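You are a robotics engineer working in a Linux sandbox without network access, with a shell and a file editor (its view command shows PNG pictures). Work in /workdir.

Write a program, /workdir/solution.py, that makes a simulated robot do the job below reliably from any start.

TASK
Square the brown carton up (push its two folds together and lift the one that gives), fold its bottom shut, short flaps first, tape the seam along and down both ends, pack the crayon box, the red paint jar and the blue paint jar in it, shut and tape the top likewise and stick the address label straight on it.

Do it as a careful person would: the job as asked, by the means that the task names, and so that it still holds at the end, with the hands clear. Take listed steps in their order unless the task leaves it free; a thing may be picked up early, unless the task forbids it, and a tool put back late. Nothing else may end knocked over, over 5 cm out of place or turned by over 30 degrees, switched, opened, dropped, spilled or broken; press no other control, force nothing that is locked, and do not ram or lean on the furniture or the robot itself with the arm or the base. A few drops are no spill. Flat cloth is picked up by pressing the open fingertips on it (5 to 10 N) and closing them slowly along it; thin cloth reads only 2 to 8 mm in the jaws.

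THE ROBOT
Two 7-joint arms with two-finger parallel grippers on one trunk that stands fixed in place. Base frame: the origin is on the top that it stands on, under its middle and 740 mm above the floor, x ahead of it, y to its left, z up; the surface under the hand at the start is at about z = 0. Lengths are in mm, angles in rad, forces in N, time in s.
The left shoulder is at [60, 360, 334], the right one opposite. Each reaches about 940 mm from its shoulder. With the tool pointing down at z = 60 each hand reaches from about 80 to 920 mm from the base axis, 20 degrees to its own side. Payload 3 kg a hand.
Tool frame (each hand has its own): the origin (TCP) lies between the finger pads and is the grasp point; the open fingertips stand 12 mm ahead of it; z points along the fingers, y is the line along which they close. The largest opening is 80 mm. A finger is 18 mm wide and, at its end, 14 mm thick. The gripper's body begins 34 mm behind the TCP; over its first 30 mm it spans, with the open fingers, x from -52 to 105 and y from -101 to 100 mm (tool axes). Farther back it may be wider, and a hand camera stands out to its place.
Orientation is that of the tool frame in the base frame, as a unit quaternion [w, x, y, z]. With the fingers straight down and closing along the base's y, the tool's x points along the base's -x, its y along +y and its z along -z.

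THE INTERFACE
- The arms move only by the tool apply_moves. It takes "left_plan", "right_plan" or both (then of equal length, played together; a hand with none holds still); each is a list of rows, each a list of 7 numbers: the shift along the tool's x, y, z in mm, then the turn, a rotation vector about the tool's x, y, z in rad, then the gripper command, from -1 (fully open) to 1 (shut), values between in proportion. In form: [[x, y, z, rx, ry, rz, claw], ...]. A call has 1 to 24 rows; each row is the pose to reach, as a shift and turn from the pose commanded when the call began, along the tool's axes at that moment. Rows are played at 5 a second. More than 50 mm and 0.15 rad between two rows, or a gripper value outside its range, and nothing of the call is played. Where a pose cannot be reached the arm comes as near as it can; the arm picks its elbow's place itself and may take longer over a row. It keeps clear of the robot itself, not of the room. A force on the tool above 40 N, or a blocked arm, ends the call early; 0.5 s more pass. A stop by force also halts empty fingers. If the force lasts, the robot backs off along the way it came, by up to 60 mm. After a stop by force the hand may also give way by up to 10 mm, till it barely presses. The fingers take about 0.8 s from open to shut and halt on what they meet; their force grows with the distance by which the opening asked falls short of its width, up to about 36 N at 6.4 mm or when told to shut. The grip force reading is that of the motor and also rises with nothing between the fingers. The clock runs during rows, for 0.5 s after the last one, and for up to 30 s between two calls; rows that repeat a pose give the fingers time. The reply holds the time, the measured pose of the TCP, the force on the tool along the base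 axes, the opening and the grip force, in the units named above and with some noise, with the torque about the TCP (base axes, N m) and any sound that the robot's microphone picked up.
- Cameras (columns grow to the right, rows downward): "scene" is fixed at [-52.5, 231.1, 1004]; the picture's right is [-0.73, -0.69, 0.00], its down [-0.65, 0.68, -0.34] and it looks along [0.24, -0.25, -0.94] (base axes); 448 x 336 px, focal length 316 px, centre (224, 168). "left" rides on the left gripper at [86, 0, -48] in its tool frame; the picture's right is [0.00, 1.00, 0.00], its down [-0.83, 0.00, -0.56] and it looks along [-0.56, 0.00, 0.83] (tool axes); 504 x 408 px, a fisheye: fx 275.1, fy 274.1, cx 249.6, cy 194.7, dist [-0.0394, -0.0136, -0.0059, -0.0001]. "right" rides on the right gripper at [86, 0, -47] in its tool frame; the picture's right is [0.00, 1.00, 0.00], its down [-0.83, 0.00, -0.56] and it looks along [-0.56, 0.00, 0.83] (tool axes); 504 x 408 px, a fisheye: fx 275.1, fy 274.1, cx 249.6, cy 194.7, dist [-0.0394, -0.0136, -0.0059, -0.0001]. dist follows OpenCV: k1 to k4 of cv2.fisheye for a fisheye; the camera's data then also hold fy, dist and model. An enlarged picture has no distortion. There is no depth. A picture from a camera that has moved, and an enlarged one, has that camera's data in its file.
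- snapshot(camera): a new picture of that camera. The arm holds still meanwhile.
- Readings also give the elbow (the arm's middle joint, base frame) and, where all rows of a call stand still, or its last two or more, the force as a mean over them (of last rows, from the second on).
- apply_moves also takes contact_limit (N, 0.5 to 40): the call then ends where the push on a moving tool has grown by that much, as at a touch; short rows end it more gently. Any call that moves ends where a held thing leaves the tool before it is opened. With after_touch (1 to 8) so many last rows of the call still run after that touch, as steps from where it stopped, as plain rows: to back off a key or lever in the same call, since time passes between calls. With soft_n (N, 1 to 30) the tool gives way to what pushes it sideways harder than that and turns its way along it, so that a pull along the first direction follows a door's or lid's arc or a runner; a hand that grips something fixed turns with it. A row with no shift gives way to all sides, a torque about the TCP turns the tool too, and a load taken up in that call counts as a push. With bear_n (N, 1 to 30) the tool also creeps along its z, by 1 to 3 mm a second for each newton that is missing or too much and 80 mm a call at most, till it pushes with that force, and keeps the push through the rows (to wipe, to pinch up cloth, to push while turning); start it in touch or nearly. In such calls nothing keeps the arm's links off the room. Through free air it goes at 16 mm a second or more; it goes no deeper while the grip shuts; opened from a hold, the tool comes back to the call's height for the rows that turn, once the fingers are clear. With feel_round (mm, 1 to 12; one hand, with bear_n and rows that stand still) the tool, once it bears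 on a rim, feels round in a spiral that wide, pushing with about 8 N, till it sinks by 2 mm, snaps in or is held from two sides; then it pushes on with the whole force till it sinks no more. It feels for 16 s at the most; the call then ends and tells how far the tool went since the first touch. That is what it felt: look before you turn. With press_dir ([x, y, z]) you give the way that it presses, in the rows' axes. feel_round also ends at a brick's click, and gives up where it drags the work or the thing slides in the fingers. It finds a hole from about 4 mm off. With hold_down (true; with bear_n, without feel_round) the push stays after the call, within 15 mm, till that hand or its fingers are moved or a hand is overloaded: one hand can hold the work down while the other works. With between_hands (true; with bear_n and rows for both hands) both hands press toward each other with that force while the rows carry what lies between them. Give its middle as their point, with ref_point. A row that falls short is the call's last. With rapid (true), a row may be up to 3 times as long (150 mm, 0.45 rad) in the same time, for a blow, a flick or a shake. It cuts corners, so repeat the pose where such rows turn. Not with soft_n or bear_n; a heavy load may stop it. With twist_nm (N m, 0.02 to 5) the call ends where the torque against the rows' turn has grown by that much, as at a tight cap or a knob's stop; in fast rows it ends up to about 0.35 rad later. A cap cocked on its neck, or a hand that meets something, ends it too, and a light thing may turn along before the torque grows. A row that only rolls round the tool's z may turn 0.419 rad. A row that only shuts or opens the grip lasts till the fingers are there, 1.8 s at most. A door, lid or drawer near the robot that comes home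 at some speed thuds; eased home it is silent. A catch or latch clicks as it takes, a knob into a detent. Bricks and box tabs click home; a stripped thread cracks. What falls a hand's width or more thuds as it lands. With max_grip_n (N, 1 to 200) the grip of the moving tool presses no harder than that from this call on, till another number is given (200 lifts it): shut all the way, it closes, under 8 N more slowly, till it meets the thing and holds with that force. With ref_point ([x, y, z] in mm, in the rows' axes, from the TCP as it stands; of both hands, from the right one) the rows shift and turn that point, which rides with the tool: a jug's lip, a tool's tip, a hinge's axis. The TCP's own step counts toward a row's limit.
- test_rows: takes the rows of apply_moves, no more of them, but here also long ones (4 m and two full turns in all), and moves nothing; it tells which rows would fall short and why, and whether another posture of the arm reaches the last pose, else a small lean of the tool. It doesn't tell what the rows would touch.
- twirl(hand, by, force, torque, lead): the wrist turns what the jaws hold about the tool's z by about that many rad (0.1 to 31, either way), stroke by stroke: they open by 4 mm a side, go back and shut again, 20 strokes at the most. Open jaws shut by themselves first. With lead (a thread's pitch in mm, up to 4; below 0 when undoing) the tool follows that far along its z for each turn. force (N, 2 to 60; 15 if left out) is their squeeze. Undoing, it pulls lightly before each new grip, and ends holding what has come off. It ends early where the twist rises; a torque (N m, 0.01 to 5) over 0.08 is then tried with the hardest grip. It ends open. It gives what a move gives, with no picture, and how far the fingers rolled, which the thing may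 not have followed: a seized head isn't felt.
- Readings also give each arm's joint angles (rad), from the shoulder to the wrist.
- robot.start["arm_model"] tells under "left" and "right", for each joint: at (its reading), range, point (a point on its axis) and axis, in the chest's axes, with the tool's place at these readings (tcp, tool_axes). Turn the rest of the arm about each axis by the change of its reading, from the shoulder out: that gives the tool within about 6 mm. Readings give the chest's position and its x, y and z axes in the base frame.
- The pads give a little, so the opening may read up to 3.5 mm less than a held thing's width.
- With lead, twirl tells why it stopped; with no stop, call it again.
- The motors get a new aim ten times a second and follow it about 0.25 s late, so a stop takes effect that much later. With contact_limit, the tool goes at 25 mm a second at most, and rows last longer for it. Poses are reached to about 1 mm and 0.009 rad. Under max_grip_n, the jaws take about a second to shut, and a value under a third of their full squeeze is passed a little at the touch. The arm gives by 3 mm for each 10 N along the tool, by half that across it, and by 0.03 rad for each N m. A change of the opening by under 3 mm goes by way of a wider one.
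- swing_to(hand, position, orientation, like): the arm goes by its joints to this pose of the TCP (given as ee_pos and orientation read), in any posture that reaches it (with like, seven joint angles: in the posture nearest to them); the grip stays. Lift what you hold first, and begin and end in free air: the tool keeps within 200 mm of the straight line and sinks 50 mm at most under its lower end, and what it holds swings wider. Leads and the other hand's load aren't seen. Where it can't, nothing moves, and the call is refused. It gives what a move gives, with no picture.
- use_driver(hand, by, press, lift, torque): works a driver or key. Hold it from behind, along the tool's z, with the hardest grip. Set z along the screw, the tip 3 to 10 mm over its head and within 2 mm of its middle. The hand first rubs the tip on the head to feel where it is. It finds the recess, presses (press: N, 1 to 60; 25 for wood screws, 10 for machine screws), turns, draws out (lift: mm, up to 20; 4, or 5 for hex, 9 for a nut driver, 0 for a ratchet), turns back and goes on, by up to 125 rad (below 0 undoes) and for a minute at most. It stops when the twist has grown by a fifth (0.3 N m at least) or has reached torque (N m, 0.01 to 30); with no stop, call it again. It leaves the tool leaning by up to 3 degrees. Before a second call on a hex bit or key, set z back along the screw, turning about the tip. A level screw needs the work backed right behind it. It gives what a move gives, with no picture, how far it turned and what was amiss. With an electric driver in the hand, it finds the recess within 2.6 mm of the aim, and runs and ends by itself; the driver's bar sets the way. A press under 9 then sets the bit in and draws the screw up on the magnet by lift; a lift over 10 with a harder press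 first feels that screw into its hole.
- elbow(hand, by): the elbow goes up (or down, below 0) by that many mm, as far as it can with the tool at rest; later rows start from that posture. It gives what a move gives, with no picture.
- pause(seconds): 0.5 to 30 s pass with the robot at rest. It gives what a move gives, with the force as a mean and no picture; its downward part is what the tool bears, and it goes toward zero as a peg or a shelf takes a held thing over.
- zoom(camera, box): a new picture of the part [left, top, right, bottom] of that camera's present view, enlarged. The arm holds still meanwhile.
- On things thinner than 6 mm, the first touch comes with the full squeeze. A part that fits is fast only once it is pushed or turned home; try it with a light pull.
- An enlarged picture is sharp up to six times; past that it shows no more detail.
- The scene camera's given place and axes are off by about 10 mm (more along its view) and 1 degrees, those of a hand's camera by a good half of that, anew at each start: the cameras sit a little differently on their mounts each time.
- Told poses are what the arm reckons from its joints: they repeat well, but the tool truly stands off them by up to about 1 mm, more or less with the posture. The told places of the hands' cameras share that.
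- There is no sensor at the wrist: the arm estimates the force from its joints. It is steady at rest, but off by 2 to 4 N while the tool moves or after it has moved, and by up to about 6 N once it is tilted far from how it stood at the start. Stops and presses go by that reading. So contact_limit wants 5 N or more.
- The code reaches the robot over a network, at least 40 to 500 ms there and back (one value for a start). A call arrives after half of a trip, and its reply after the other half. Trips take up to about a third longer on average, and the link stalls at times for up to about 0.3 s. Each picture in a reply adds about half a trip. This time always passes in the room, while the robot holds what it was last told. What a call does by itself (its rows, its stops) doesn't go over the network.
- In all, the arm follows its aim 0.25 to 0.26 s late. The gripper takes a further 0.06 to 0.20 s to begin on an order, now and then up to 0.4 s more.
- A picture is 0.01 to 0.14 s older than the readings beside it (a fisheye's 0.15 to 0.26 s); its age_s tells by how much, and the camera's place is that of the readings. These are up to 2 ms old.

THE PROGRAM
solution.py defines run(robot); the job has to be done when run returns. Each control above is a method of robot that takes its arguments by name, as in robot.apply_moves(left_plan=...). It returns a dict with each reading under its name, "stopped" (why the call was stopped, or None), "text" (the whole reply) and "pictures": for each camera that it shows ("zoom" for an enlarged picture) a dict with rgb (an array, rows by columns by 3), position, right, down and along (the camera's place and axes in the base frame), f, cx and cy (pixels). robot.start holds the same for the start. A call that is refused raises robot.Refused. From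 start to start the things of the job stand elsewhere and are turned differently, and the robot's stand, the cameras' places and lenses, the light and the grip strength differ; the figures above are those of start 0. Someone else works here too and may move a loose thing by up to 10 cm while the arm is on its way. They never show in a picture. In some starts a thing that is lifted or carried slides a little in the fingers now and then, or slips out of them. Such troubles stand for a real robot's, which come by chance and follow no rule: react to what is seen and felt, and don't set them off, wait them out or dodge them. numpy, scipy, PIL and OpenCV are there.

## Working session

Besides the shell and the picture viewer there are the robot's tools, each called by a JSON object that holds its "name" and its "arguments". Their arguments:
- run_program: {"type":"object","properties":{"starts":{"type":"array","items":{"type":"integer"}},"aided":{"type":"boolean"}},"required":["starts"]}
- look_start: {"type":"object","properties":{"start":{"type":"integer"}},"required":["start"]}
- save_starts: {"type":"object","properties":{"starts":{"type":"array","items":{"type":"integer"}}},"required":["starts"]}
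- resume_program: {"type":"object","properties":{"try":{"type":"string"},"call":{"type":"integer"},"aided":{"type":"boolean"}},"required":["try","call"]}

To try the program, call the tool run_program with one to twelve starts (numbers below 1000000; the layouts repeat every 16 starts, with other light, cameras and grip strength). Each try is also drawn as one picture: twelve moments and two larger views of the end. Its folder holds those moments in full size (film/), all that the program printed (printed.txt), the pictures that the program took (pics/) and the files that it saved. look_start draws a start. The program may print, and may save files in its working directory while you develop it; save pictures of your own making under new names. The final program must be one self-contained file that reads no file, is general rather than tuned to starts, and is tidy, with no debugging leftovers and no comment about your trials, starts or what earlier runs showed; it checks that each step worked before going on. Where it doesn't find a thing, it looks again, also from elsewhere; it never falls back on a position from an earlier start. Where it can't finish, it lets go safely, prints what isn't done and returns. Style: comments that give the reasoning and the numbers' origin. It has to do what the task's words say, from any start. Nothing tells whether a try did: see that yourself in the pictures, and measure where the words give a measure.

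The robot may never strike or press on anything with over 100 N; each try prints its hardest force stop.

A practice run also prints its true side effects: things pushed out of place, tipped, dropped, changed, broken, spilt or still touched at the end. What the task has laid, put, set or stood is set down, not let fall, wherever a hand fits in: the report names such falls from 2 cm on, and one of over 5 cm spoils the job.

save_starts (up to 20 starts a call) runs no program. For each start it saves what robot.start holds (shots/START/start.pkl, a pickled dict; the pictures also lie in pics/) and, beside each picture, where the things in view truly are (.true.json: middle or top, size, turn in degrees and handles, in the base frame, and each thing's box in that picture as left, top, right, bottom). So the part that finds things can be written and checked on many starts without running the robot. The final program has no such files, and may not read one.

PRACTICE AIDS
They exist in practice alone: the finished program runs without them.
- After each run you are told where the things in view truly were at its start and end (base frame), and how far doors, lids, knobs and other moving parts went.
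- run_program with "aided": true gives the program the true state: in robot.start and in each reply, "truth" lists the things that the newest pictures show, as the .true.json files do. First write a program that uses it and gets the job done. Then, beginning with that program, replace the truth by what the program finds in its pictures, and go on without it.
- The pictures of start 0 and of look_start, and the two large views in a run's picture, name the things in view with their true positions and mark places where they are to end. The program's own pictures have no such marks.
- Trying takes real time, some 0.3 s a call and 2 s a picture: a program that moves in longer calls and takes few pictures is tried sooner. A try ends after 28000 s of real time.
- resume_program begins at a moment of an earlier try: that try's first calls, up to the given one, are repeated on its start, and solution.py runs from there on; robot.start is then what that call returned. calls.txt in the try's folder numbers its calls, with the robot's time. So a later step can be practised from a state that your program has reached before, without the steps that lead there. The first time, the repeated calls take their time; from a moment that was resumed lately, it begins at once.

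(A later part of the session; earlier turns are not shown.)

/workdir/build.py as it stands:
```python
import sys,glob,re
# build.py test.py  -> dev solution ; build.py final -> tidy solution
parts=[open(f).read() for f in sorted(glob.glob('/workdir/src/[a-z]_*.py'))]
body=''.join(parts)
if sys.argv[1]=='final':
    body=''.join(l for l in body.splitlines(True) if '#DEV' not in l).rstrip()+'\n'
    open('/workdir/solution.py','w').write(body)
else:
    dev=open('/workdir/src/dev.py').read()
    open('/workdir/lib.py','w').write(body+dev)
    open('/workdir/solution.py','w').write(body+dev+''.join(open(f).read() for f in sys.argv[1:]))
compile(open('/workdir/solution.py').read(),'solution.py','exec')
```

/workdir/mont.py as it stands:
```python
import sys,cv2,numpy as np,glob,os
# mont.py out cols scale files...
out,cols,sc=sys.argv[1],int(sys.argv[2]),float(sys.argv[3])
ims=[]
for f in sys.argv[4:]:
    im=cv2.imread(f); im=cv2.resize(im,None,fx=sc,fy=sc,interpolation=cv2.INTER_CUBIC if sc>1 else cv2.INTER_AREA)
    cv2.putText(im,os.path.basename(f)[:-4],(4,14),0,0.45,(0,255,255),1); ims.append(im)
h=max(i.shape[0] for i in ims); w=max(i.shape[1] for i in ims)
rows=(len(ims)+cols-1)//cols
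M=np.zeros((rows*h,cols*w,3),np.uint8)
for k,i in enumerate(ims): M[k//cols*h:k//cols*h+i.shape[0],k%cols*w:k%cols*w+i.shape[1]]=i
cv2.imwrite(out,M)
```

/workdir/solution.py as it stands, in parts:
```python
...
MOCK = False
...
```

```bash
cd /workdir; cp final_089.py solution.py; for s in 1 10; do echo == $s; python3 lg.py 089_start$s 1 | grep "put right\|take tape\|FAILED\|STAGED\|RECOV\|thud\|CRASH" | cut -c1-150; done; python3 lg.py 089_start13 1 | grep "INJECT\|FAILED\|place\|spot carton 16\|leaflet\|sound\|DONE\|thud" | cut -c1-150; python3 lg.py 089_start7 1 | grep "INJECT\|FAILED\|place\|put right" | cut -c1-150
```

```text
== 1
46 s1 put right tape gun 0 True
53 s1 take tape gun 22.0
75 s1 put right tape gun 1 True
80 s1 take tape gun 34.1
99 s1 STAGED True
101 s1 put right tape gun 3 True
105 s1 take tape gun 53.9
130 s1 take tape gun 22.0
144 s1 RECOVERED
146 s1 put right tape gun 0 True
150 s1 take tape gun 22.0
172 s1 put right tape gun 1 True
177 s1 take tape gun 34.1
198 s1 STAGED True
200 s1 put right tape gun 3 True
204 s1 take tape gun 53.9
228 s1 take tape gun 22.0
241 s1 RECOVERED
== 10
46 s1 put right tape gun 0 True
52 s1 take tape gun 22.0
75 s1 put right tape gun 1 True
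80 s1 take tape gun 33.9
98 s1 STAGED True
100 s1 put right tape gun 3 True
104 s1 take tape gun 53.9
128 s1 take tape gun 22.0
141 s1 RECOVERED
143 s1 put right tape gun 0 True
147 s1 take tape gun 22.0
168 s1 put right tape gun 1 True
173 s1 take tape gun 33.9
192 s1 STAGED True
194 s1 put right tape gun 3 True
198 s1 take tape gun 53.9
222 s1 take tape gun 22.0
237 s1 RECOVERED
31 s0 spot leaflet 150 sup 0.90 [500.7 -190.1] -95.0 moved 26.8 ERR [1.02 -1.59] -0.00 z 133.0
33 s1 STEP 1 move the leaflet aside clock 75.6 cpu 30
36 s1 spot leaflet 16 sup 0.77 [499.2 -190.6] -94.9 moved 1.56 ERR [0.45 -0.14] -0.14 z 133.0
38 s1 take leaflet 2.90
42 s1 spot leaflet 16 sup 0.48 [510.7 -814.5] -90.8 moved 20.9 ERR [-13.5 0.07] -0.24 z 133.0
42 s1 spot leaflet 130 sup 0.79 [511.0 -800.8] -90.8 moved 34.4 ERR [0.19 0.01] -0.17 z 133.0
42 s1 FAILED the leaflet did not stay where it was put move_leaflet
44 s1 spot leaflet 16 sup 0.75 [511.2 -799.8] -90.8 moved 1.03 ERR [1.19 -0.23] -0.17 z 133.0
46 s1 take leaflet 2.90
50 s1 spot leaflet 16 sup 0.75 [511.7 -837.1] -90.3 moved 3.87 ERR [0.89 0.25] 0.28 z 133.0
55 s2 spot carton 16 sup 0.88 [123.0 -201.0] -94.6 moved 2.00 ERR [1.90 -1.42] -0.44 z 2.00
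62 s2 spot carton 16 sup 0.99 [472.2 -245.2] -93.0 moved 7.46 ERR [1.70 -0.82] -0.00 z 2.00
68 s2 spot carton 16 sup 0.98 [471.8 -247.5] -93.2 moved 2.30 ERR [-0.57 -0.74] 0.24 z 2.00
82 s3 place [457.0 -146.0] 108.5 6
95 s3 spot carton 16 sup 0.91 [473.3 -196.6] 87.2 moved 3.35 ERR [-2.35 -1.32] -0.21 z 2.00
111 s4 spot carton 16 sup 0.88 [457.2 -145.8] 108.6 moved 0.35 ERR [0.00 0.79] -0.61 z 119.0 tilt 90
124 s4 spot carton 16 sup 0.94 [456.0 -144.8] 108.6 moved 1.60 ERR [-0.71 0.24] -0.61 z 119.0 tilt 90
154 s5 spot carton 16 sup 0.93 [455.8 -146.2] 104.6 moved 1.52 ERR [0.79 0.05] 0.36 z 119.0 tilt 90
163 s5 INJECT 3
169 s5 FAILED the tape gun slid in the fingers tape > lay_tape > roll > check_grip > break_off
197 s5 spot carton 16 sup 0.92 [456.5 -138.2] 105.1 moved 0.00 ERR [0.02 1.03] -0.12 z 119.0 tilt 90
222 s5 spot carton 16 sup 0.89 [456.0 -138.8] 105.1 moved 0.71 ERR [0.37 0.42] -0.12 z 119.0 tilt 90
258 s5 sound (True True True)
284 s5 DONE
81 s3 place [457.0 -146.0] 108.5 6
148 s5 FAILED the tape gun slipped out of the fingers tape > lay_tape > take_gun > move > move_both > faulty > follow > check_hold
174 s5 FAILED the tape gun slipped out of the fingers tape > lay_tape > take_gun > move > move_both > faulty > follow > check_hold
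216 s5 INJECT 3
222 s5 FAILED the tape gun slid in the fingers tape > lay_tape > roll > check_grip > break_off
250 s5 place [457.0 -146.0] 104.0 6
```

```bash
cd /workdir; python3 build.py final; cmp solution.py final_089.py && echo same; grep -c "DEV\|MOCK\|truth\|open(" solution.py; cp -r src src_089
```

```text
same
0
```

{"name": "run_program", "arguments": {"starts": [254,255,256,257,258,259,260,261,262,263,264,265]}}

```text
start 254: the program ran to its end; ended at 1125 s after 522 calls; force stops 0; side effects: none; picture: runs/090_start254/film.png
truly, at the start (base frame, mm): crayon box middle [337.0, 247.0, 17.0], turned -176.0 degrees; brown carton inside top [68.0, -165.0, 74.0], turned -90.0 degrees; paint jar middle [384.0, 161.0, 26.0], turned -179.0 degrees; address label middle [22.0, 165.0, 75.0], turned -90.0 degrees; carton leaflet middle [510.0, -165.0, 133.0], turned -90.0 degrees; goods board middle [338.0, 205.0, 3.0], turned -179.0 degrees
truly, at the end (base frame, mm): brown carton middle [370.0, -118.0, 50.0], turned -79.0 degrees; brown carton inside top [300.0, -132.0, 8.0], turned -79.0 degrees; address label middle [263.0, -133.0, 100.0], turned -169.0 degrees; purple painting shirt middle [370.0, 541.0, 6.0], its own corners (two of the hem, then the upper outer ends) [[203.0, 310.0, 8.0], [536.0, 310.0, 3.0], [622.0, 655.0, 3.0], [118.0, 655.0, 8.0]], the middle of its top edge [370.0, 744.0, 6.0], 100% lying open; orange painting shirt middle [330.0, 541.0, 2.0], its own corners (two of the hem, then the upper outer ends) [[163.0, 310.0, 2.0], [497.0, 310.0, 2.0], [582.0, 656.0, 2.0], [78.0, 656.0, 3.0]], the middle of its top edge [330.0, 744.0, 2.0], 100% lying open; red tape gun middle [173.0, -536.0,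 29.0], turned 9.0 degrees; brown carton right top flap middle [312.0, -196.0, 91.0], turned to 94.8 degrees (shut 90.0, open 0.0); brown carton right wall middle [318.0, -231.0, 50.0], turned to 90.5 degrees (shut 90.0, open 0.0)
truly, parts that move: brown carton back top flap turns from 90 (shut) to 0 (open) degrees: 0 at the start, -100.3 to 90.6 on the way, 90.3 at the end; brown carton left top flap turns from 90 (shut) to 0 (open) degrees: 0 at the start, -145.4 to 152.5 on the way, 92.6 at the end; brown carton back wall turns from 90 (shut) to 0 (open) degrees: 178 at the start, 45 to 178 on the way, 89.5 at the end; brown carton left wall turns from 90 (shut) to 0 (open) degrees: 2 at the start, 2 to 135 on the way, 90.5 at the end; brown carton back bottom flap turns from 90 (shut) to 0 (open) degrees: 0 at the start, 0 to 90.3 on the way, 89.9 at the end; brown carton front bottom flap turns from 90 (shut) to 0 (open) degrees: 0 at the start, 0 to 90.3 on the way, 89.9 at the end; brown carton left bottom flap turns from 90 (shut) to 0 (open) degrees: 0 at the start, 0 to 149.6 on the way, 89.7 at the end; brown carton front top flap turns from 90 (shut) to 0 (open) degrees: 0 at the start, -100.4 to 90.6 on the way, 90.5 at the end
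The carton is packed, taped and labelled.

start 255: the program ran to its end; ended at 1157 s after 528 calls; force stops 0; side effects: none; picture: runs/090_start255/film.png
truly, at the start (base frame, mm): crayon box middle [265.0, 70.0, 17.0], turned 95.0 degrees; brown carton inside top [68.0, -165.0, 74.0], turned -90.0 degrees; paint jar middle [180.0, 21.0, 26.0], turned 92.0 degrees; address label middle [22.0, 165.0, 75.0], turned -90.0 degrees; carton leaflet middle [510.0, -165.0, 133.0], turned -90.0 degrees; red tape gun middle [170.0, -515.0, 29.0], turned 10.0 degrees; brown carton back top flap middle [194.0, -305.0, 11.0], turned to 0.0 degrees (shut 90.0, open 0.0)
truly, at the end (base frame, mm): brown carton middle [370.0, -148.0, 50.0], turned -79.0 degrees; brown carton inside top [300.0, -161.0, 8.0], turned -79.0 degrees; address label middle [263.0, -161.0, 100.0], turned -169.0 degrees; purple painting shirt middle [370.0, 541.0, 6.0], its own corners (two of the hem, then the upper outer ends) [[203.0, 310.0, 8.0], [536.0, 310.0, 3.0], [621.0, 655.0, 3.0], [118.0, 655.0, 8.0]], the middle of its top edge [370.0, 744.0, 6.0], 100% lying open; orange painting shirt middle [330.0, 541.0, 2.0], its own corners (two of the hem, then the upper outer ends) [[163.0, 310.0, 2.0], [497.0, 310.0, 2.0], [582.0, 656.0, 2.0], [77.0, 656.0, 3.0]], the middle of its top edge [330.0, 744.0, 2.0], 100% lying open; brown carton right top flap middle [313.0, -225.0, 92.0], turned to 94.0 degrees (shut 90.0, open 0.0); brown carton right wall middle [319.0, -260.0, 50.0], turned to 91.0 degrees (shut 90.0, open 0.0); red tape gun middle [174.0, -535.0, 29.0], turned 10.0 degrees; brown carton front top flap middle [336.0, -154.0, 98.0], turned to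 90.5 degrees (shut 90.0, open 0.0)
truly, parts that move: brown carton back top flap turns from 90 (shut) to 0 (open) degrees: 0 at the start, -100.9 to 90.6 on the way, 90.4 at the end; brown carton front top flap turns from 90 (shut) to 0 (open) degrees: 0 at the start, -99.3 to 90.6 on the way, 90.5 at the end; brown carton left top flap turns from 90 (shut) to 0 (open) degrees: 0 at the start, -146.9 to 158.2 on the way, 95.9 at the end; brown carton back wall turns from 90 (shut) to 0 (open) degrees: 178 at the start, 45 to 178 on the way, 89 at the end; brown carton left wall turns from 90 (shut) to 0 (open) degrees: 2 at the start, 2 to 135 on the way, 91 at the end; brown carton back bottom flap turns from 90 (shut) to 0 (open) degrees: 0 at the start, 0 to 90.3 on the way, 89.9 at the end; brown carton front bottom flap turns from 90 (shut) to 0 (open) degrees: 0 at the start, 0 to 90.3 on the way, 89.9 at the end; brown carton left bottom flap turns from 90 (shut) to 0 (open) degrees: 0 at the start, 0 to 152 on the way, 89.7 at the end
The carton is packed, taped and labelled.

start 256: the program ran to its end; ended at 1328 s after 537 calls; force stops 0; side effects: none; picture: runs/090_start256/film.png
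truly, at the start (base frame, mm): crayon box middle [363.0, 158.0, 17.0], turned -40.0 degrees; brown carton inside top [73.0, -164.0, 74.0], turned -107.0 degrees; paint jar middle [389.0, 252.0, 26.0], turned -43.0 degrees; paint jar middle [455.0, 191.0, 26.0], turned -43.0 degrees; address label middle [39.0, 128.0, 75.0], turned -76.0 degrees; carton leaflet middle [514.0, -173.0, 133.0], turned -93.0 degrees; goods board middle [392.0, 188.0, 3.0], turned -43.0 degrees; purple painting shirt middle [370.0, 541.0, 6.0], its own corners (two of the hem, then the upper outer ends) [[203.0, 310.0, 8.0], [536.0, 310.0, 3.0], [621.0, 655.0, 3.0], [118.0, 655.0, 8.0]], the middle of its top edge [370.0, 744.0, 6.0], 100% lying open; orange painting shirt middle [330.0, 541.0, 2.0], its own corners (two of the hem, then the upper outer ends) [[163.0, 310.0, 2.0], [497.0, 310.0, 2.0], [582.0, 656.0, 2.0], [77.0, 656.0, 3.0]], the middle of its top edge [330.0, 744.0, 2.0], 100% lying open
truly, at the end (base frame, mm): brown carton middle [381.0, -117.0, 50.0], turned -80.0 degrees; brown carton inside top [311.0, -130.0, 8.0], turned -80.0 degrees; address label middle [271.0, -132.0, 100.0], turned -170.0 degrees; purple painting shirt middle [370.0, 541.0, 6.0], its own corners (two of the hem, then the upper outer ends) [[203.0, 310.0, 8.0], [536.0, 310.0, 3.0], [621.0, 655.0, 3.0], [118.0, 655.0, 8.0]], the middle of its top edge [370.0, 744.0, 6.0], 100% lying open; orange painting shirt middle [330.0, 541.0, 2.0], its own corners (two of the hem, then the upper outer ends) [[163.0, 310.0, 2.0], [497.0, 310.0, 2.0], [582.0, 656.0, 2.0], [77.0, 656.0, 3.0]], the middle of its top edge [330.0, 744.0, 2.0], 100% lying open; brown carton right top flap middle [322.0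, -195.0, 92.0], turned to 93.0 degrees (shut 90.0, open 0.0); red tape gun middle [169.0, -535.0, 29.0], turned 11.0 degrees; brown carton right wall middle [328.0, -230.0, 50.0], turned to 89.6 degrees (shut 90.0, open 0.0)
truly, parts that move: brown carton left top flap turns from 90 (shut) to 0 (open) degrees: 0 at the start, -149.4 to 158.4 on the way, 96.1 at the end; brown carton front top flap turns from 90 (shut) to 0 (open) degrees: 0 at the start, -99.9 to 90.7 on the way, 90.5 at the end; brown carton back top flap turns from 90 (shut) to 0 (open) degrees: 0 at the start, -100.2 to 90.6 on the way, 90.4 at the end; brown carton left wall turns from 90 (shut) to 0 (open) degrees: 2 at the start, 2 to 135 on the way, 89.6 at the end; brown carton back wall turns from 90 (shut) to 0 (open) degrees: 178 at the start, 45 to 178 on the way, 90.4 at the end; brown carton left bottom flap turns from 90 (shut) to 0 (open) degrees: 0 at the start, 0 to 149.7 on the way, 89.7 at the end; brown carton front bottom flap turns from 90 (shut) to 0 (open) degrees: 0 at the start, 0 to 90.3 on the way, 89.9 at the end; brown carton back bottom flap turns from 90 (shut) to 0 (open) degrees: 0 at the start, 0 to 90.4 on the way, 89.9 at the end
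The carton is packed, taped and labelled.

start 257: the program ran to its end; ended at 1091 s after 525 calls; force stops 0; side effects: none; picture: runs/090_start257/film.png
truly, at the start (base frame, mm): crayon box middle [285.0, 76.0, 17.0], turned 109.0 degrees; brown carton inside top [39.0, -184.0, 74.0], turned -73.0 degrees; paint jar middle [214.0, 9.0, 26.0], turned 106.0 degrees; paint jar middle [189.0, 96.0, 26.0], turned 106.0 degrees; address label middle [8.0, 148.0, 75.0], turned -77.0 degrees; carton leaflet middle [526.0, -138.0, 133.0], turned -97.0 degrees; red tape gun middle [165.0, -541.0, 29.0], turned 13.0 degrees; brown carton right top flap middle [205.0, -312.0, 4.0], turned to -0.0 degrees (shut 90.0, open 0.0); brown carton back top flap middle [200.0, -282.0, 11.0], turned to 0.0 degrees (shut 90.0, open 0.0)
truly, at the end (base frame, mm): brown carton middle [380.0, -147.0, 50.0], turned -80.0 degrees; brown carton inside top [310.0, -160.0, 8.0], turned -80.0 degrees; address label middle [273.0, -165.0, 100.0], turned -170.0 degrees; purple painting shirt middle [370.0, 541.0, 6.0], its own corners (two of the hem, then the upper outer ends) [[203.0, 310.0, 8.0], [536.0, 310.0, 3.0], [621.0, 655.0, 3.0], [118.0, 655.0, 8.0]], the middle of its top edge [370.0, 744.0, 6.0], 100% lying open; brown carton right top flap middle [322.0, -225.0, 93.0], turned to 92.5 degrees (shut 90.0, open 0.0); orange painting shirt middle [330.0, 541.0, 2.0], its own corners (two of the hem, then the upper outer ends) [[163.0, 310.0, 2.0], [497.0, 310.0, 2.0], [582.0, 656.0, 2.0], [77.0, 656.0, 3.0]], the middle of its top edge [330.0, 744.0, 2.0], 100% lying open; brown carton right wall middle [328.0, -260.0, 50.0], turned to 90.2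 degrees (shut 90.0, open 0.0); red tape gun middle [168.0, -543.0, 29.0], turned 13.0 degrees; brown carton front top flap middle [345.0, -153.0, 98.0], turned to 90.5 degrees (shut 90.0, open 0.0)
truly, parts that move: brown carton right top flap turns from 90 (shut) to 0 (open) degrees: -0 at the start, -143 to 150.7 on the way, 92.5 at the end; brown carton back top flap turns from 90 (shut) to 0 (open) degrees: 0 at the start, -99.4 to 90.6 on the way, 90.4 at the end; brown carton back wall turns from 90 (shut) to 0 (open) degrees: 178 at the start, 45 to 178 on the way, 89.8 at the end; brown carton front top flap turns from 90 (shut) to 0 (open) degrees: 0 at the start, -98.6 to 90.6 on the way, 90.5 at the end; brown carton left top flap turns from 90 (shut) to 0 (open) degrees: 0 at the start, -150 to 158.8 on the way, 96.3 at the end; brown carton left wall turns from 90 (shut) to 0 (open) degrees: 2 at the start, 2 to 135 on the way, 90.2 at the end; brown carton back bottom flap turns from 90 (shut) to 0 (open) degrees: 0 at the start, 0 to 90.3 on the way, 89.9 at the end; brown carton front bottom flap turns from 90 (shut) to 0 (open) degrees: 0 at the start, 0 to 90.4 on the way, 90 at the end
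The carton is packed, taped and labelled.

start 258: the program ran to its end; ended at 1288 s after 529 calls; force stops 0; side effects: none; picture: runs/090_start258/film.png
truly, at the start (base frame, mm): crayon box middle [245.0, 188.0, 17.0], turned -111.0 degrees; brown carton inside top [123.0, -125.0, 74.0], turned -106.0 degrees; paint jar middle [343.0, 194.0, 26.0], turned -114.0 degrees; paint jar middle [306.0, 112.0, 26.0], turned -114.0 degrees; address label middle [6.0, 157.0, 75.0], turned -106.0 degrees; carton leaflet middle [516.0, -170.0, 133.0], turned -86.0 degrees
truly, at the end (base frame, mm): brown carton middle [371.0, -118.0, 50.0], turned -80.0 degrees; brown carton inside top [300.0, -131.0, 8.0], turned -80.0 degrees; address label middle [263.0, -134.0, 100.0], turned -170.0 degrees; purple painting shirt middle [370.0, 541.0, 6.0], its own corners (two of the hem, then the upper outer ends) [[203.0, 310.0, 8.0], [536.0, 310.0, 3.0], [622.0, 655.0, 3.0], [118.0, 655.0, 8.0]], the middle of its top edge [370.0, 744.0, 6.0], 100% lying open; orange painting shirt middle [330.0, 541.0, 2.0], its own corners (two of the hem, then the upper outer ends) [[163.0, 310.0, 2.0], [497.0, 310.0, 2.0], [582.0, 656.0, 2.0], [78.0, 656.0, 3.0]], the middle of its top edge [330.0, 744.0, 2.0], 100% lying open; brown carton right top flap middle [312.0, -195.0, 93.0], turned to 92.7 degrees (shut 90.0, open 0.0); red tape gun middle [166.0, -539.0, 29.0], turned 12.0 degrees; brown carton right wall middle [318.0, -230.0, 50.0], turned to 90.3 degrees (shut 90.0, open 0.0)
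truly, parts that move: brown carton left top flap turns from 90 (shut) to 0 (open) degrees: 0 at the start, -147.7 to 158.7 on the way, 96.2 at the end; brown carton front top flap turns from 90 (shut) to 0 (open) degrees: 0 at the start, -99 to 90.6 on the way, 90.5 at the end; brown carton back top flap turns from 90 (shut) to 0 (open) degrees: 0 at the start, -101.6 to 90.7 on the way, 90.4 at the end; brown carton back wall turns from 90 (shut) to 0 (open) degrees: 178 at the start, 45 to 178 on the way, 89.7 at the end; brown carton left wall turns from 90 (shut) to 0 (open) degrees: 2 at the start, 2 to 135 on the way, 90.3 at the end; brown carton back bottom flap turns from 90 (shut) to 0 (open) degrees: 0 at the start, 0 to 90.3 on the way, 89.9 at the end; brown carton left bottom flap turns from 90 (shut) to 0 (open) degrees: 0 at the start, 0 to 149 on the way, 89.7 at the end; brown carton front bottom flap turns from 90 (shut) to 0 (open) degrees: 0 at the start, 0 to 90.4 on the way, 90 at the end
The carton is packed, taped and labelled.

start 259: the program ran to its end; ended at 1189 s after 531 calls; force stops 0; side effects: none; picture: runs/090_start259/film.png
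truly, at the start (base frame, mm): crayon box middle [386.0, 235.0, 17.0], turned 171.0 degrees; brown carton inside top [111.0, -147.0, 74.0], turned -61.0 degrees; paint jar middle [412.0, 141.0, 26.0], turned 168.0 degrees; paint jar middle [324.0, 160.0, 26.0], turned 168.0 degrees; address label middle [8.0, 129.0, 75.0], turned -68.0 degrees; carton leaflet middle [497.0, -146.0, 133.0], turned -82.0 degrees; brown carton right top flap middle [300.0, -238.0, 4.0], turned to -0.0 degrees (shut 90.0, open 0.0); goods board middle [377.0, 194.0, 3.0], turned 168.0 degrees; brown carton back top flap middle [289.0, -209.0, 11.0], turned to 0.0 degrees (shut 90.0, open 0.0); purple painting shirt middle [370.0, 541.0, 6.0], its own corners (two of the hem, then the upper outer ends) [[203.0, 310.0, 8.0], [536.0, 310.0, 3.0], [622.0, 655.0, 3.0], [118.0, 655.0, 8.0]], the middle of its top edge [370.0, 744.0, 6.0], 100% lying open
truly, at the end (base frame, mm): brown carton middle [352.0, -117.0, 50.0], turned -79.0 degrees; brown carton inside top [281.0, -130.0, 8.0], turned -79.0 degrees; address label middle [244.0, -135.0, 100.0], turned -169.0 degrees; purple painting shirt middle [370.0, 541.0, 6.0], its own corners (two of the hem, then the upper outer ends) [[203.0, 310.0, 8.0], [536.0, 310.0, 3.0], [622.0, 655.0, 3.0], [118.0, 655.0, 8.0]], the middle of its top edge [370.0, 744.0, 6.0], 100% lying open; orange painting shirt middle [330.0, 541.0, 2.0], its own corners (two of the hem, then the upper outer ends) [[163.0, 310.0, 2.0], [497.0, 310.0, 2.0], [582.0, 656.0, 2.0], [78.0, 656.0, 3.0]], the middle of its top edge [330.0, 744.0, 2.0], 100% lying open; brown carton right top flap middle [294.0, -195.0, 92.0], turned to 94.1 degrees (shut 90.0, open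 0.0); brown carton right wall middle [300.0, -230.0, 50.0], turned to 90.3 degrees (shut 90.0, open 0.0); red tape gun middle [139.0, -551.0, 29.0], turned 16.0 degrees
truly, parts that move: brown carton right top flap turns from 90 (shut) to 0 (open) degrees: -0 at the start, -144.3 to 155.1 on the way, 94.1 at the end; brown carton back top flap turns from 90 (shut) to 0 (open) degrees: 0 at the start, -100.9 to 90.7 on the way, 90.5 at the end; brown carton back wall turns from 90 (shut) to 0 (open) degrees: 178 at the start, 45 to 178 on the way, 89.7 at the end; brown carton front top flap turns from 90 (shut) to 0 (open) degrees: 0 at the start, -99.5 to 90.7 on the way, 90.6 at the end; brown carton left top flap turns from 90 (shut) to 0 (open) degrees: 0 at the start, -146.3 to 156.3 on the way, 94.7 at the end; brown carton back bottom flap turns from 90 (shut) to 0 (open) degrees: 0 at the start, 0 to 90.4 on the way, 89.9 at the end; brown carton left wall turns from 90 (shut) to 0 (open) degrees: 2 at the start, 2 to 135 on the way, 90.3 at the end; brown carton front bottom flap turns from 90 (shut) to 0 (open) degrees: 0 at the start, 0 to 90.3 on the way, 90 at the end
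The carton is packed, taped and labelled.

start 260: the program ran to its end; ended at 1268 s after 540 calls; force stops 0; side effects: none; picture: runs/090_start260/film.png
truly, at the start (base frame, mm): crayon box middle [325.0, 256.0, 17.0], turned 179.0 degrees; brown carton inside top [68.0, -165.0, 74.0], turned -90.0 degrees; paint jar middle [364.0, 166.0, 26.0], turned 176.0 degrees; paint jar middle [274.0, 172.0, 26.0], turned 176.0 degrees; address label middle [22.0, 165.0, 75.0], turned -90.0 degrees; carton leaflet middle [510.0, -165.0, 133.0], turned -90.0 degrees; goods board middle [322.0, 214.0, 3.0], turned 176.0 degrees; purple painting shirt middle [370.0, 541.0, 6.0], its own corners (two of the hem, then the upper outer ends) [[203.0, 310.0, 8.0], [536.0, 310.0, 3.0], [621.0, 655.0, 3.0], [118.0, 655.0, 8.0]], the middle of its top edge [370.0, 744.0, 6.0], 100% lying open; orange painting shirt middle [330.0, 541.0, 2.0], its own corners (two of the hem, then the upper outer ends) [[163.0, 310.0, 2.0], [497.0, 310.0, 2.0], [582.0, 656.0, 2.0], [77.0, 656.0, 3.0]], the middle of its top edge [330.0, 744.0, 2.0], 100% lying open
truly, at the end (base frame, mm): brown carton middle [372.0, -117.0, 50.0], turned -81.0 degrees; brown carton inside top [301.0, -129.0, 8.0], turned -81.0 degrees; address label middle [262.0, -131.0, 100.0], turned -171.0 degrees; purple painting shirt middle [370.0, 541.0, 6.0], its own corners (two of the hem, then the upper outer ends) [[203.0, 310.0, 8.0], [536.0, 310.0, 3.0], [621.0, 655.0, 3.0], [118.0, 655.0, 8.0]], the middle of its top edge [370.0, 744.0, 6.0], 100% lying open; orange painting shirt middle [330.0, 541.0, 2.0], its own corners (two of the hem, then the upper outer ends) [[163.0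, 310.0, 2.0], [497.0, 310.0, 2.0], [582.0, 656.0, 2.0], [77.0, 656.0, 3.0]], the middle of its top edge [330.0, 744.0, 2.0], 100% lying open; red tape gun middle [173.0, -535.0, 29.0], turned 9.0 degrees; brown carton right top flap middle [311.0, -196.0, 92.0], turned to 94.0 degrees (shut 90.0, open 0.0); brown carton right wall middle [318.0, -231.0, 50.0], turned to 88.8 degrees (shut 90.0, open 0.0)
truly, parts that move: brown carton back top flap turns from 90 (shut) to 0 (open) degrees: 0 at the start, -101.3 to 90.6 on the way, 90.3 at the end; brown carton left top flap turns from 90 (shut) to 0 (open) degrees: 0 at the start, -146.1 to 154.9 on the way, 94 at the end; brown carton back wall turns from 90 (shut) to 0 (open) degrees: 178 at the start, 45 to 178 on the way, 91.2 at the end; brown carton back bottom flap turns from 90 (shut) to 0 (open) degrees: 0 at the start, -0.8 to 90.4 on the way, 89.9 at the end; brown carton front bottom flap turns from 90 (shut) to 0 (open) degrees: 0 at the start, -1 to 90.4 on the way, 89.9 at the end; brown carton left bottom flap turns from 90 (shut) to 0 (open) degrees: 0 at the start, 0 to 152.3 on the way, 89.7 at the end; brown carton front top flap turns from 90 (shut) to 0 (open) degrees: 0 at the start, -98.6 to 90.6 on the way, 90.5 at the end; brown carton left wall turns from 90 (shut) to 0 (open) degrees: 2 at the start, 2 to 135 on the way, 88.8 at the end
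The carton is packed, taped and labelled.

start 261: the program ran to its end; ended at 1197 s after 588 calls; force stops 0; side effects: none; picture: runs/090_start261/film.png
truly, at the start (base frame, mm): crayon box middle [235.0, 63.0, 17.0], turned -37.0 degrees; brown carton inside top [68.0, -165.0, 74.0], turned -90.0 degrees; paint jar middle [257.0, 158.0, 26.0], turned -40.0 degrees; paint jar middle [325.0, 100.0, 26.0], turned -40.0 degrees; address label middle [22.0, 165.0, 75.0], turned -90.0 degrees; carton leaflet middle [510.0, -165.0, 133.0], turned -90.0 degrees; goods board middle [262.0, 95.0, 3.0], turned -40.0 degrees
truly, at the end (base frame, mm): brown carton middle [370.0, -148.0, 50.0], turned -80.0 degrees; brown carton inside top [300.0, -161.0, 8.0], turned -80.0 degrees; address label middle [262.0, -157.0, 100.0], turned -169.0 degrees; purple painting shirt middle [370.0, 541.0, 6.0], its own corners (two of the hem, then the upper outer ends) [[203.0, 310.0, 8.0], [536.0, 310.0, 3.0], [622.0, 655.0, 3.0], [118.0, 655.0, 8.0]], the middle of its top edge [370.0, 744.0, 6.0], 100% lying open; orange painting shirt middle [330.0, 541.0, 2.0], its own corners (two of the hem, then the upper outer ends) [[163.0, 310.0, 2.0], [497.0, 310.0, 2.0], [582.0, 656.0, 2.0], [78.0, 656.0, 3.0]], the middle of its top edge [330.0, 744.0, 2.0], 100% lying open; brown carton right top flap middle [312.0, -226.0, 92.0], turned to 94.3 degrees (shut 90.0, open 0.0); brown carton right wall middle [318.0, -261.0, 50.0], turned to 90.3 degrees (shut 90.0, open 0.0); red tape gun middle [174.0, -538.0, 29.0], turned 9.0 degrees; brown carton front top flap middle [335.0, -154.0, 98.0], turned to 90.6 degrees (shut 90.0, open 0.0)
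truly, parts that move: brown carton back top flap turns from 90 (shut) to 0 (open) degrees: 0 at the start, -101.4 to 90.7 on the way, 90.4 at the end; brown carton front top flap turns from 90 (shut) to 0 (open) degrees: 0 at the start, -98.7 to 90.7 on the way, 90.6 at the end; brown carton left top flap turns from 90 (shut) to 0 (open) degrees: 0 at the start, -147 to 156.5 on the way, 94.9 at the end; brown carton back wall turns from 90 (shut) to 0 (open) degrees: 178 at the start, 45 to 178 on the way, 89.7 at the end; brown carton left wall turns from 90 (shut) to 0 (open) degrees: 2 at the start, 2 to 135 on the way, 90.3 at the end; brown carton back bottom flap turns from 90 (shut) to 0 (open) degrees: 0 at the start, 0 to 90.4 on the way, 89.9 at the end; brown carton front bottom flap turns from 90 (shut) to 0 (open) degrees: 0 at the start, 0 to 90.3 on the way, 90 at the end; brown carton left bottom flap turns from 90 (shut) to 0 (open) degrees: 0 at the start, 0 to 149.4 on the way, 89.7 at the end
Trying again, as the crayon box slipped out of the fingers.
The carton is packed, taped and labelled.

start 262: the program ran to its end; ended at 1305 s after 531 calls; force stops 0; side effects: none; picture: runs/090_start262/film.png
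truly, at the start (base frame, mm): crayon box middle [321.0, 199.0, 17.0], turned 103.0 degrees; brown carton inside top [68.0, -165.0, 74.0], turned -90.0 degrees; paint jar middle [243.0, 140.0, 26.0], turned 100.0 degrees; paint jar middle [228.0, 229.0, 26.0], turned 100.0 degrees; address label middle [22.0, 165.0, 75.0], turned -90.0 degrees; carton leaflet middle [510.0, -165.0, 133.0], turned -90.0 degrees; goods board middle [280.0, 192.0, 3.0], turned 100.0 degrees; brown carton front top flap middle [194.0, -165.0, 2.0], turned to 0.0 degrees (shut 90.0, open 0.0); brown carton left top flap middle [190.0, -135.0, 8.0], turned to 0.0 degrees (shut 90.0, open 0.0); brown carton back top flap middle [194.0, -305.0, 11.0], turned to 0.0 degrees (shut 90.0, open 0.0); purple painting shirt middle [370.0, 541.0, 6.0], its own corners (two of the hem, then the upper outer ends) [[203.0, 310.0, 8.0], [536.0, 310.0, 3.0], [621.0, 655.0, 3.0], [118.0, 655.0, 8.0]], the middle of its top edge [370.0, 744.0, 6.0], 100% lying open; brown carton left wall middle [111.0, -135.0, 8.0], turned to 2.0 degrees (shut 90.0, open 0.0); orange painting shirt middle [330.0, 541.0, 2.0], its own corners (two of the hem, then the upper outer ends) [[163.0, 310.0, 2.0], [497.0, 310.0, 2.0], [582.0, 656.0, 2.0], [77.0, 656.0, 3.0]], the middle of its top edge [330.0, 744.0, 2.0], 100% lying open; brown carton back wall middle [111.0, -305.0, 11.0], turned to 178.0 degrees (shut 90.0, open 0.0)
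truly, at the end (base frame, mm): brown carton middle [372.0, -117.0, 50.0], turned -80.0 degrees; brown carton inside top [301.0, -130.0, 8.0], turned -80.0 degrees; address label middle [263.0, -132.0, 100.0], turned -169.0 degrees; purple painting shirt middle [370.0, 541.0, 6.0], its own corners (two of the hem, then the upper outer ends) [[203.0, 310.0, 8.0], [536.0, 310.0, 3.0], [621.0, 655.0, 3.0], [118.0, 655.0, 8.0]], the middle of its top edge [370.0, 744.0, 6.0], 100% lying open; orange painting shirt middle [330.0, 541.0, 2.0], its own corners (two of the hem, then the upper outer ends) [[163.0, 310.0, 2.0], [497.0, 310.0, 2.0], [582.0, 656.0, 2.0], [77.0, 656.0, 3.0]], the middle of its top edge [330.0, 744.0, 2.0], 100% lying open; red tape gun middle [172.0, -536.0, 29.0], turned 9.0 degrees; brown carton right top flap middle [314.0, -195.0, 92.0], turned to 93.7 degrees (shut 90.0, open 0.0); brown carton right wall middle [320.0, -230.0, 50.0], turned to 90.3 degrees (shut 90.0, open 0.0)
truly, parts that move: brown carton front top flap turns from 90 (shut) to 0 (open) degrees: 0 at the start, -98.6 to 90.7 on the way, 90.6 at the end; brown carton left top flap turns from 90 (shut) to 0 (open) degrees: 0 at the start, -147.6 to 157.6 on the way, 95.6 at the end; brown carton back top flap turns from 90 (shut) to 0 (open) degrees: 0 at the start, -101.4 to 90.7 on the way, 90.4 at the end; brown carton left wall turns from 90 (shut) to 0 (open) degrees: 2 at the start, 2 to 135 on the way, 90.3 at the end; brown carton back wall turns from 90 (shut) to 0 (open) degrees: 178 at the start, 45 to 178 on the way, 89.7 at the end; brown carton back bottom flap turns from 90 (shut) to 0 (open) degrees: 0 at the start, 0 to 90.4 on the way, 89.9 at the end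; brown carton front bottom flap turns from 90 (shut) to 0 (open) degrees: 0 at the start, 0 to 90.4 on the way, 89.9 at the end; brown carton left bottom flap turns from 90 (shut) to 0 (open) degrees: 0 at the start, 0 to 150.4 on the way, 89.7 at the end
The carton is packed, taped and labelled.

start 263: the program ran to its end; ended at 1283 s after 542 calls; force stops 0; side effects: none; picture: runs/090_start263/film.png
truly, at the start (base frame, mm): crayon box middle [348.0, 145.0, 17.0], turned 21.0 degrees; brown carton inside top [81.0, -87.0, 74.0], turned -88.0 degrees; paint jar middle [278.0, 213.0, 26.0], turned 18.0 degrees; paint jar middle [364.0, 241.0, 26.0], turned 18.0 degrees; address label middle [27.0, 177.0, 75.0], turned -113.0 degrees; carton leaflet middle [492.0, -173.0, 133.0], turned -92.0 degrees; purple painting shirt middle [370.0, 541.0, 6.0], its own corners (two of the hem, then the upper outer ends) [[203.0, 310.0, 8.0], [536.0, 310.0, 3.0], [622.0, 655.0, 3.0], [118.0, 655.0, 8.0]], the middle of its top edge [370.0, 744.0, 6.0], 100% lying open; orange painting shirt middle [330.0, 541.0, 2.0], its own corners (two of the hem, then the upper outer ends) [[163.0, 310.0, 2.0], [497.0, 310.0, 2.0], [582.0, 656.0, 2.0], [78.0, 656.0, 3.0]], the middle of its top edge [330.0, 744.0, 2.0], 100% lying open; goods board middle [335.0, 184.0, 3.0], turned 18.0 degrees
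truly, at the end (base frame, mm): brown carton middle [359.0, -118.0, 50.0], turned -79.0 degrees; brown carton inside top [288.0, -131.0, 8.0], turned -79.0 degrees; address label middle [251.0, -136.0, 100.0], turned -169.0 degrees; purple painting shirt middle [370.0, 541.0, 6.0], its own corners (two of the hem, then the upper outer ends) [[203.0, 310.0, 8.0], [536.0, 310.0, 3.0], [622.0, 655.0, 3.0], [118.0, 655.0, 8.0]], the middle of its top edge [370.0, 744.0, 6.0], 100% lying open; orange painting shirt middle [330.0, 541.0, 2.0], its own corners (two of the hem, then the upper outer ends) [[163.0, 310.0, 2.0], [497.0, 310.0, 2.0], [582.0, 656.0, 2.0], [78.0, 656.0, 3.0]], the middle of its top edge [330.0, 744.0, 2.0], 100% lying open; brown carton right top flap middle [301.0, -195.0, 93.0], turned to 92.8 degrees (shut 90.0, open 0.0); red tape gun middle [154.0, -545.0, 29.0], turned 19.0 degrees; brown carton right wall middle [307.0, -230.0, 50.0], turned to 90.8 degrees (shut 90.0, open 0.0)
truly, parts that move: brown carton back top flap turns from 90 (shut) to 0 (open) degrees: 0 at the start, -101.9 to 90.6 on the way, 90.3 at the end; brown carton front top flap turns from 90 (shut) to 0 (open) degrees: 0 at the start, -98.5 to 90.6 on the way, 90.4 at the end; brown carton left top flap turns from 90 (shut) to 0 (open) degrees: 0 at the start, -147.4 to 158.1 on the way, 95.9 at the end; brown carton back wall turns from 90 (shut) to 0 (open) degrees: 178 at the start, 45 to 178 on the way, 89.2 at the end; brown carton back bottom flap turns from 90 (shut) to 0 (open) degrees: 0 at the start, 0 to 90.4 on the way, 89.9 at the end; brown carton left wall turns from 90 (shut) to 0 (open) degrees: 2 at the start, 2 to 135 on the way, 90.8 at the end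; brown carton front bottom flap turns from 90 (shut) to 0 (open) degrees: 0 at the start, 0 to 90.3 on the way, 89.9 at the end; brown carton right top flap turns from 90 (shut) to 0 (open) degrees: -0 at the start, -143.3 to 153 on the way, 92.8 at the end
The carton is packed, taped and labelled.

start 264: the program ran to its end; ended at 1197 s after 543 calls; force stops 0; side effects: none; picture: runs/090_start264/film.png
truly, at the start (base frame, mm): crayon box middle [263.0, 108.0, 17.0], turned 88.0 degrees; brown carton inside top [68.0, -165.0, 74.0], turned -90.0 degrees; paint jar middle [173.0, 70.0, 26.0], turned 85.0 degrees; paint jar middle [180.0, 160.0, 26.0], turned 85.0 degrees; address label middle [22.0, 165.0, 75.0], turned -90.0 degrees; carton leaflet middle [510.0, -165.0, 133.0], turned -90.0 degrees; brown carton back top flap middle [194.0, -305.0, 11.0], turned to 0.0 degrees (shut 90.0, open 0.0); brown carton front top flap middle [194.0, -165.0, 2.0], turned to 0.0 degrees (shut 90.0, open 0.0); brown carton left top flap middle [190.0, -135.0, 8.0], turned to 0.0 degrees (shut 90.0, open 0.0)
truly, at the end (base frame, mm): brown carton middle [371.0, -117.0, 50.0], turned -80.0 degrees; brown carton inside top [301.0, -130.0, 8.0], turned -80.0 degrees; address label middle [262.0, -136.0, 100.0], turned -169.0 degrees; purple painting shirt middle [370.0, 541.0, 6.0], its own corners (two of the hem, then the upper outer ends) [[203.0, 310.0, 8.0], [536.0, 310.0, 3.0], [621.0, 655.0, 3.0], [118.0, 655.0, 8.0]], the middle of its top edge [370.0, 744.0, 6.0], 100% lying open; orange painting shirt middle [330.0, 541.0, 2.0], its own corners (two of the hem, then the upper outer ends) [[163.0, 310.0, 2.0], [497.0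, 310.0, 2.0], [582.0, 656.0, 2.0], [77.0, 656.0, 3.0]], the middle of its top edge [330.0, 744.0, 2.0], 100% lying open; red tape gun middle [175.0, -538.0, 29.0], turned 9.0 degrees; brown carton right top flap middle [312.0, -195.0, 92.0], turned to 94.1 degrees (shut 90.0, open 0.0); brown carton right wall middle [319.0, -230.0, 50.0], turned to 89.8 degrees (shut 90.0, open 0.0)
truly, parts that move: brown carton back top flap turns from 90 (shut) to 0 (open) degrees: 0 at the start, -99.9 to 90.7 on the way, 90.4 at the end; brown carton front top flap turns from 90 (shut) to 0 (open) degrees: 0 at the start, -100.5 to 90.7 on the way, 90.6 at the end; brown carton left top flap turns from 90 (shut) to 0 (open) degrees: 0 at the start, -147.9 to 157.4 on the way, 95.4 at the end; brown carton back wall turns from 90 (shut) to 0 (open) degrees: 178 at the start, 45 to 178 on the way, 90.2 at the end; brown carton left wall turns from 90 (shut) to 0 (open) degrees: 2 at the start, 2 to 135 on the way, 89.8 at the end; brown carton back bottom flap turns from 90 (shut) to 0 (open) degrees: 0 at the start, 0 to 90.3 on the way, 89.9 at the end; brown carton front bottom flap turns from 90 (shut) to 0 (open) degrees: 0 at the start, 0 to 90.3 on the way, 89.9 at the end; brown carton left bottom flap turns from 90 (shut) to 0 (open) degrees: 0 at the start, 0 to 148.9 on the way, 89.7 at the end
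The carton is packed, taped and labelled.

start 265: the program ran to its end; ended at 1116 s after 523 calls; force stops 0; side effects: none; picture: runs/090_start265/film.png
truly, at the start (base frame, mm): crayon box middle [299.0, 187.0, 17.0], turned 170.0 degrees; brown carton inside top [31.0, -180.0, 74.0], turned -87.0 degrees; paint jar middle [324.0, 92.0, 26.0], turned 167.0 degrees; paint jar middle [236.0, 112.0, 26.0], turned 167.0 degrees; address label middle [22.0, 148.0, 75.0], turned -81.0 degrees; carton leaflet middle [512.0, -188.0, 133.0], turned -96.0 degrees; brown carton back top flap middle [163.0, -315.0, 11.0], turned to 0.0 degrees (shut 90.0, open 0.0); brown carton front top flap middle [156.0, -175.0, 2.0], turned to 0.0 degrees (shut 90.0, open 0.0); brown carton left top flap middle [151.0, -145.0, 8.0], turned to 0.0 degrees (shut 90.0, open 0.0); red tape gun middle [175.0, -528.0, 29.0], turned 16.0 degrees
truly, at the end (base frame, mm): brown carton middle [371.0, -117.0, 50.0], turned -79.0 degrees; brown carton inside top [301.0, -130.0, 8.0], turned -79.0 degrees; address label middle [262.0, -135.0, 100.0], turned -169.0 degrees; purple painting shirt middle [370.0, 541.0, 6.0], its own corners (two of the hem, then the upper outer ends) [[203.0, 310.0, 8.0], [536.0, 310.0, 3.0], [622.0, 655.0, 3.0], [118.0, 655.0, 8.0]], the middle of its top edge [370.0, 744.0, 6.0], 100% lying open; orange painting shirt middle [330.0, 541.0, 2.0], its own corners (two of the hem, then the upper outer ends) [[163.0, 310.0, 2.0], [497.0, 310.0, 2.0], [582.0, 656.0, 2.0], [78.0, 656.0, 3.0]], the middle of its top edge [330.0, 744.0, 2.0], 100% lying open; red tape gun middle [177.0, -529.0, 29.0], turned 15.0 degrees; brown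 carton right top flap middle [313.0, -195.0, 92.0], turned to 93.7 degrees (shut 90.0, open 0.0); brown carton right wall middle [319.0, -230.0, 50.0], turned to 90.4 degrees (shut 90.0, open 0.0); carton leaflet middle [508.0, -187.0, 133.0], turned -96.0 degrees
truly, parts that move: brown carton back top flap turns from 90 (shut) to 0 (open) degrees: 0 at the start, -99.9 to 90.7 on the way, 90.5 at the end; brown carton front top flap turns from 90 (shut) to 0 (open) degrees: 0 at the start, -100.6 to 90.7 on the way, 90.6 at the end; brown carton left top flap turns from 90 (shut) to 0 (open) degrees: 0 at the start, -149.1 to 159.3 on the way, 96.6 at the end; brown carton back wall turns from 90 (shut) to 0 (open) degrees: 178 at the start, 45 to 178 on the way, 89.6 at the end; brown carton left wall turns from 90 (shut) to 0 (open) degrees: 2 at the start, 2 to 135 on the way, 90.4 at the end; brown carton back bottom flap turns from 90 (shut) to 0 (open) degrees: 0 at the start, 0 to 90.4 on the way, 89.9 at the end; brown carton right top flap turns from 90 (shut) to 0 (open) degrees: -0 at the start, -142.4 to 153.5 on the way, 93.7 at the end; brown carton left bottom flap turns from 90 (shut) to 0 (open) degrees: 0 at the start, 0 to 151.8 on the way, 89.7 at the end
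The carton is packed, taped and labelled.
```

```bash
cd /workdir; ls runs/090_start261/pics/*.png | xargs -n1 basename | tr '\n' ' ' | cut -c1-1500; echo; for s in $(seq 254 265); do echo -n "$s:$(ls runs/090_start$s/pics/*.png | wc -l) "; done; echo; head -3 runs/090_start261/calls.txt | cut -c1-200; grep -il "thud" runs/090_*/calls.txt; python3 mont.py v/m.png 10 0.3 $(ls runs/090_start254/pics/*.png | tail -90)
```

```text
000_left.png 000_right.png 000_scene.png 005_right.png 010_right.png 014_right.png 017_right.png 022_left.png 029_left.png 034_left.png 038_left.png 046_right.png 056_right.png 061_left.png 070_left.png 077_left.png 078_right.png 110_left.png 111_right.png 127_left.png 128_right.png 134_left.png 135_right.png 141_left.png 142_right.png 155_right.png 159_right.png 173_left.png 178_right.png 180_right.png 184_right.png 188_right.png 196_right.png 200_right.png 213_right.png 227_right.png 233_right.png 236_right.png 239_right.png 243_left.png 248_right.png 261_left.png 262_right.png 276_left.png 277_right.png 294_left.png 295_right.png 305_left.png 306_right.png 315_left.png 324_left.png 327_left.png 330_left.png 336_left.png 341_left.png 348_left.png 354_left.png 359_left.png 363_left.png 368_left.png 374_left.png 383_left.png 384_right.png 391_left.png 392_right.png 399_left.png 400_right.png 412_left.png 413_right.png 428_right.png 433_right.png 445_left.png 449_right.png 451_right.png 454_right.png 458_right.png 466_right.png 470_right.png 479_right.png 498_right.png 502_left.png 508_right.png 514_right.png 519_right.png 532_right.png 543_left.png 560_right.png 562_right.png 584_right.png 593_left.png 594_right.png 601_left.png 605_right.png 628_right.png 635_right.png 

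254:87 255:87 256:88 257:88 258:87 259:87 260:88 261:95 262:88 263:88 264:88 265:87 
1 1.2 s apply_moves
2 2.6 s swing_to
3 3.8 s swing_to
```

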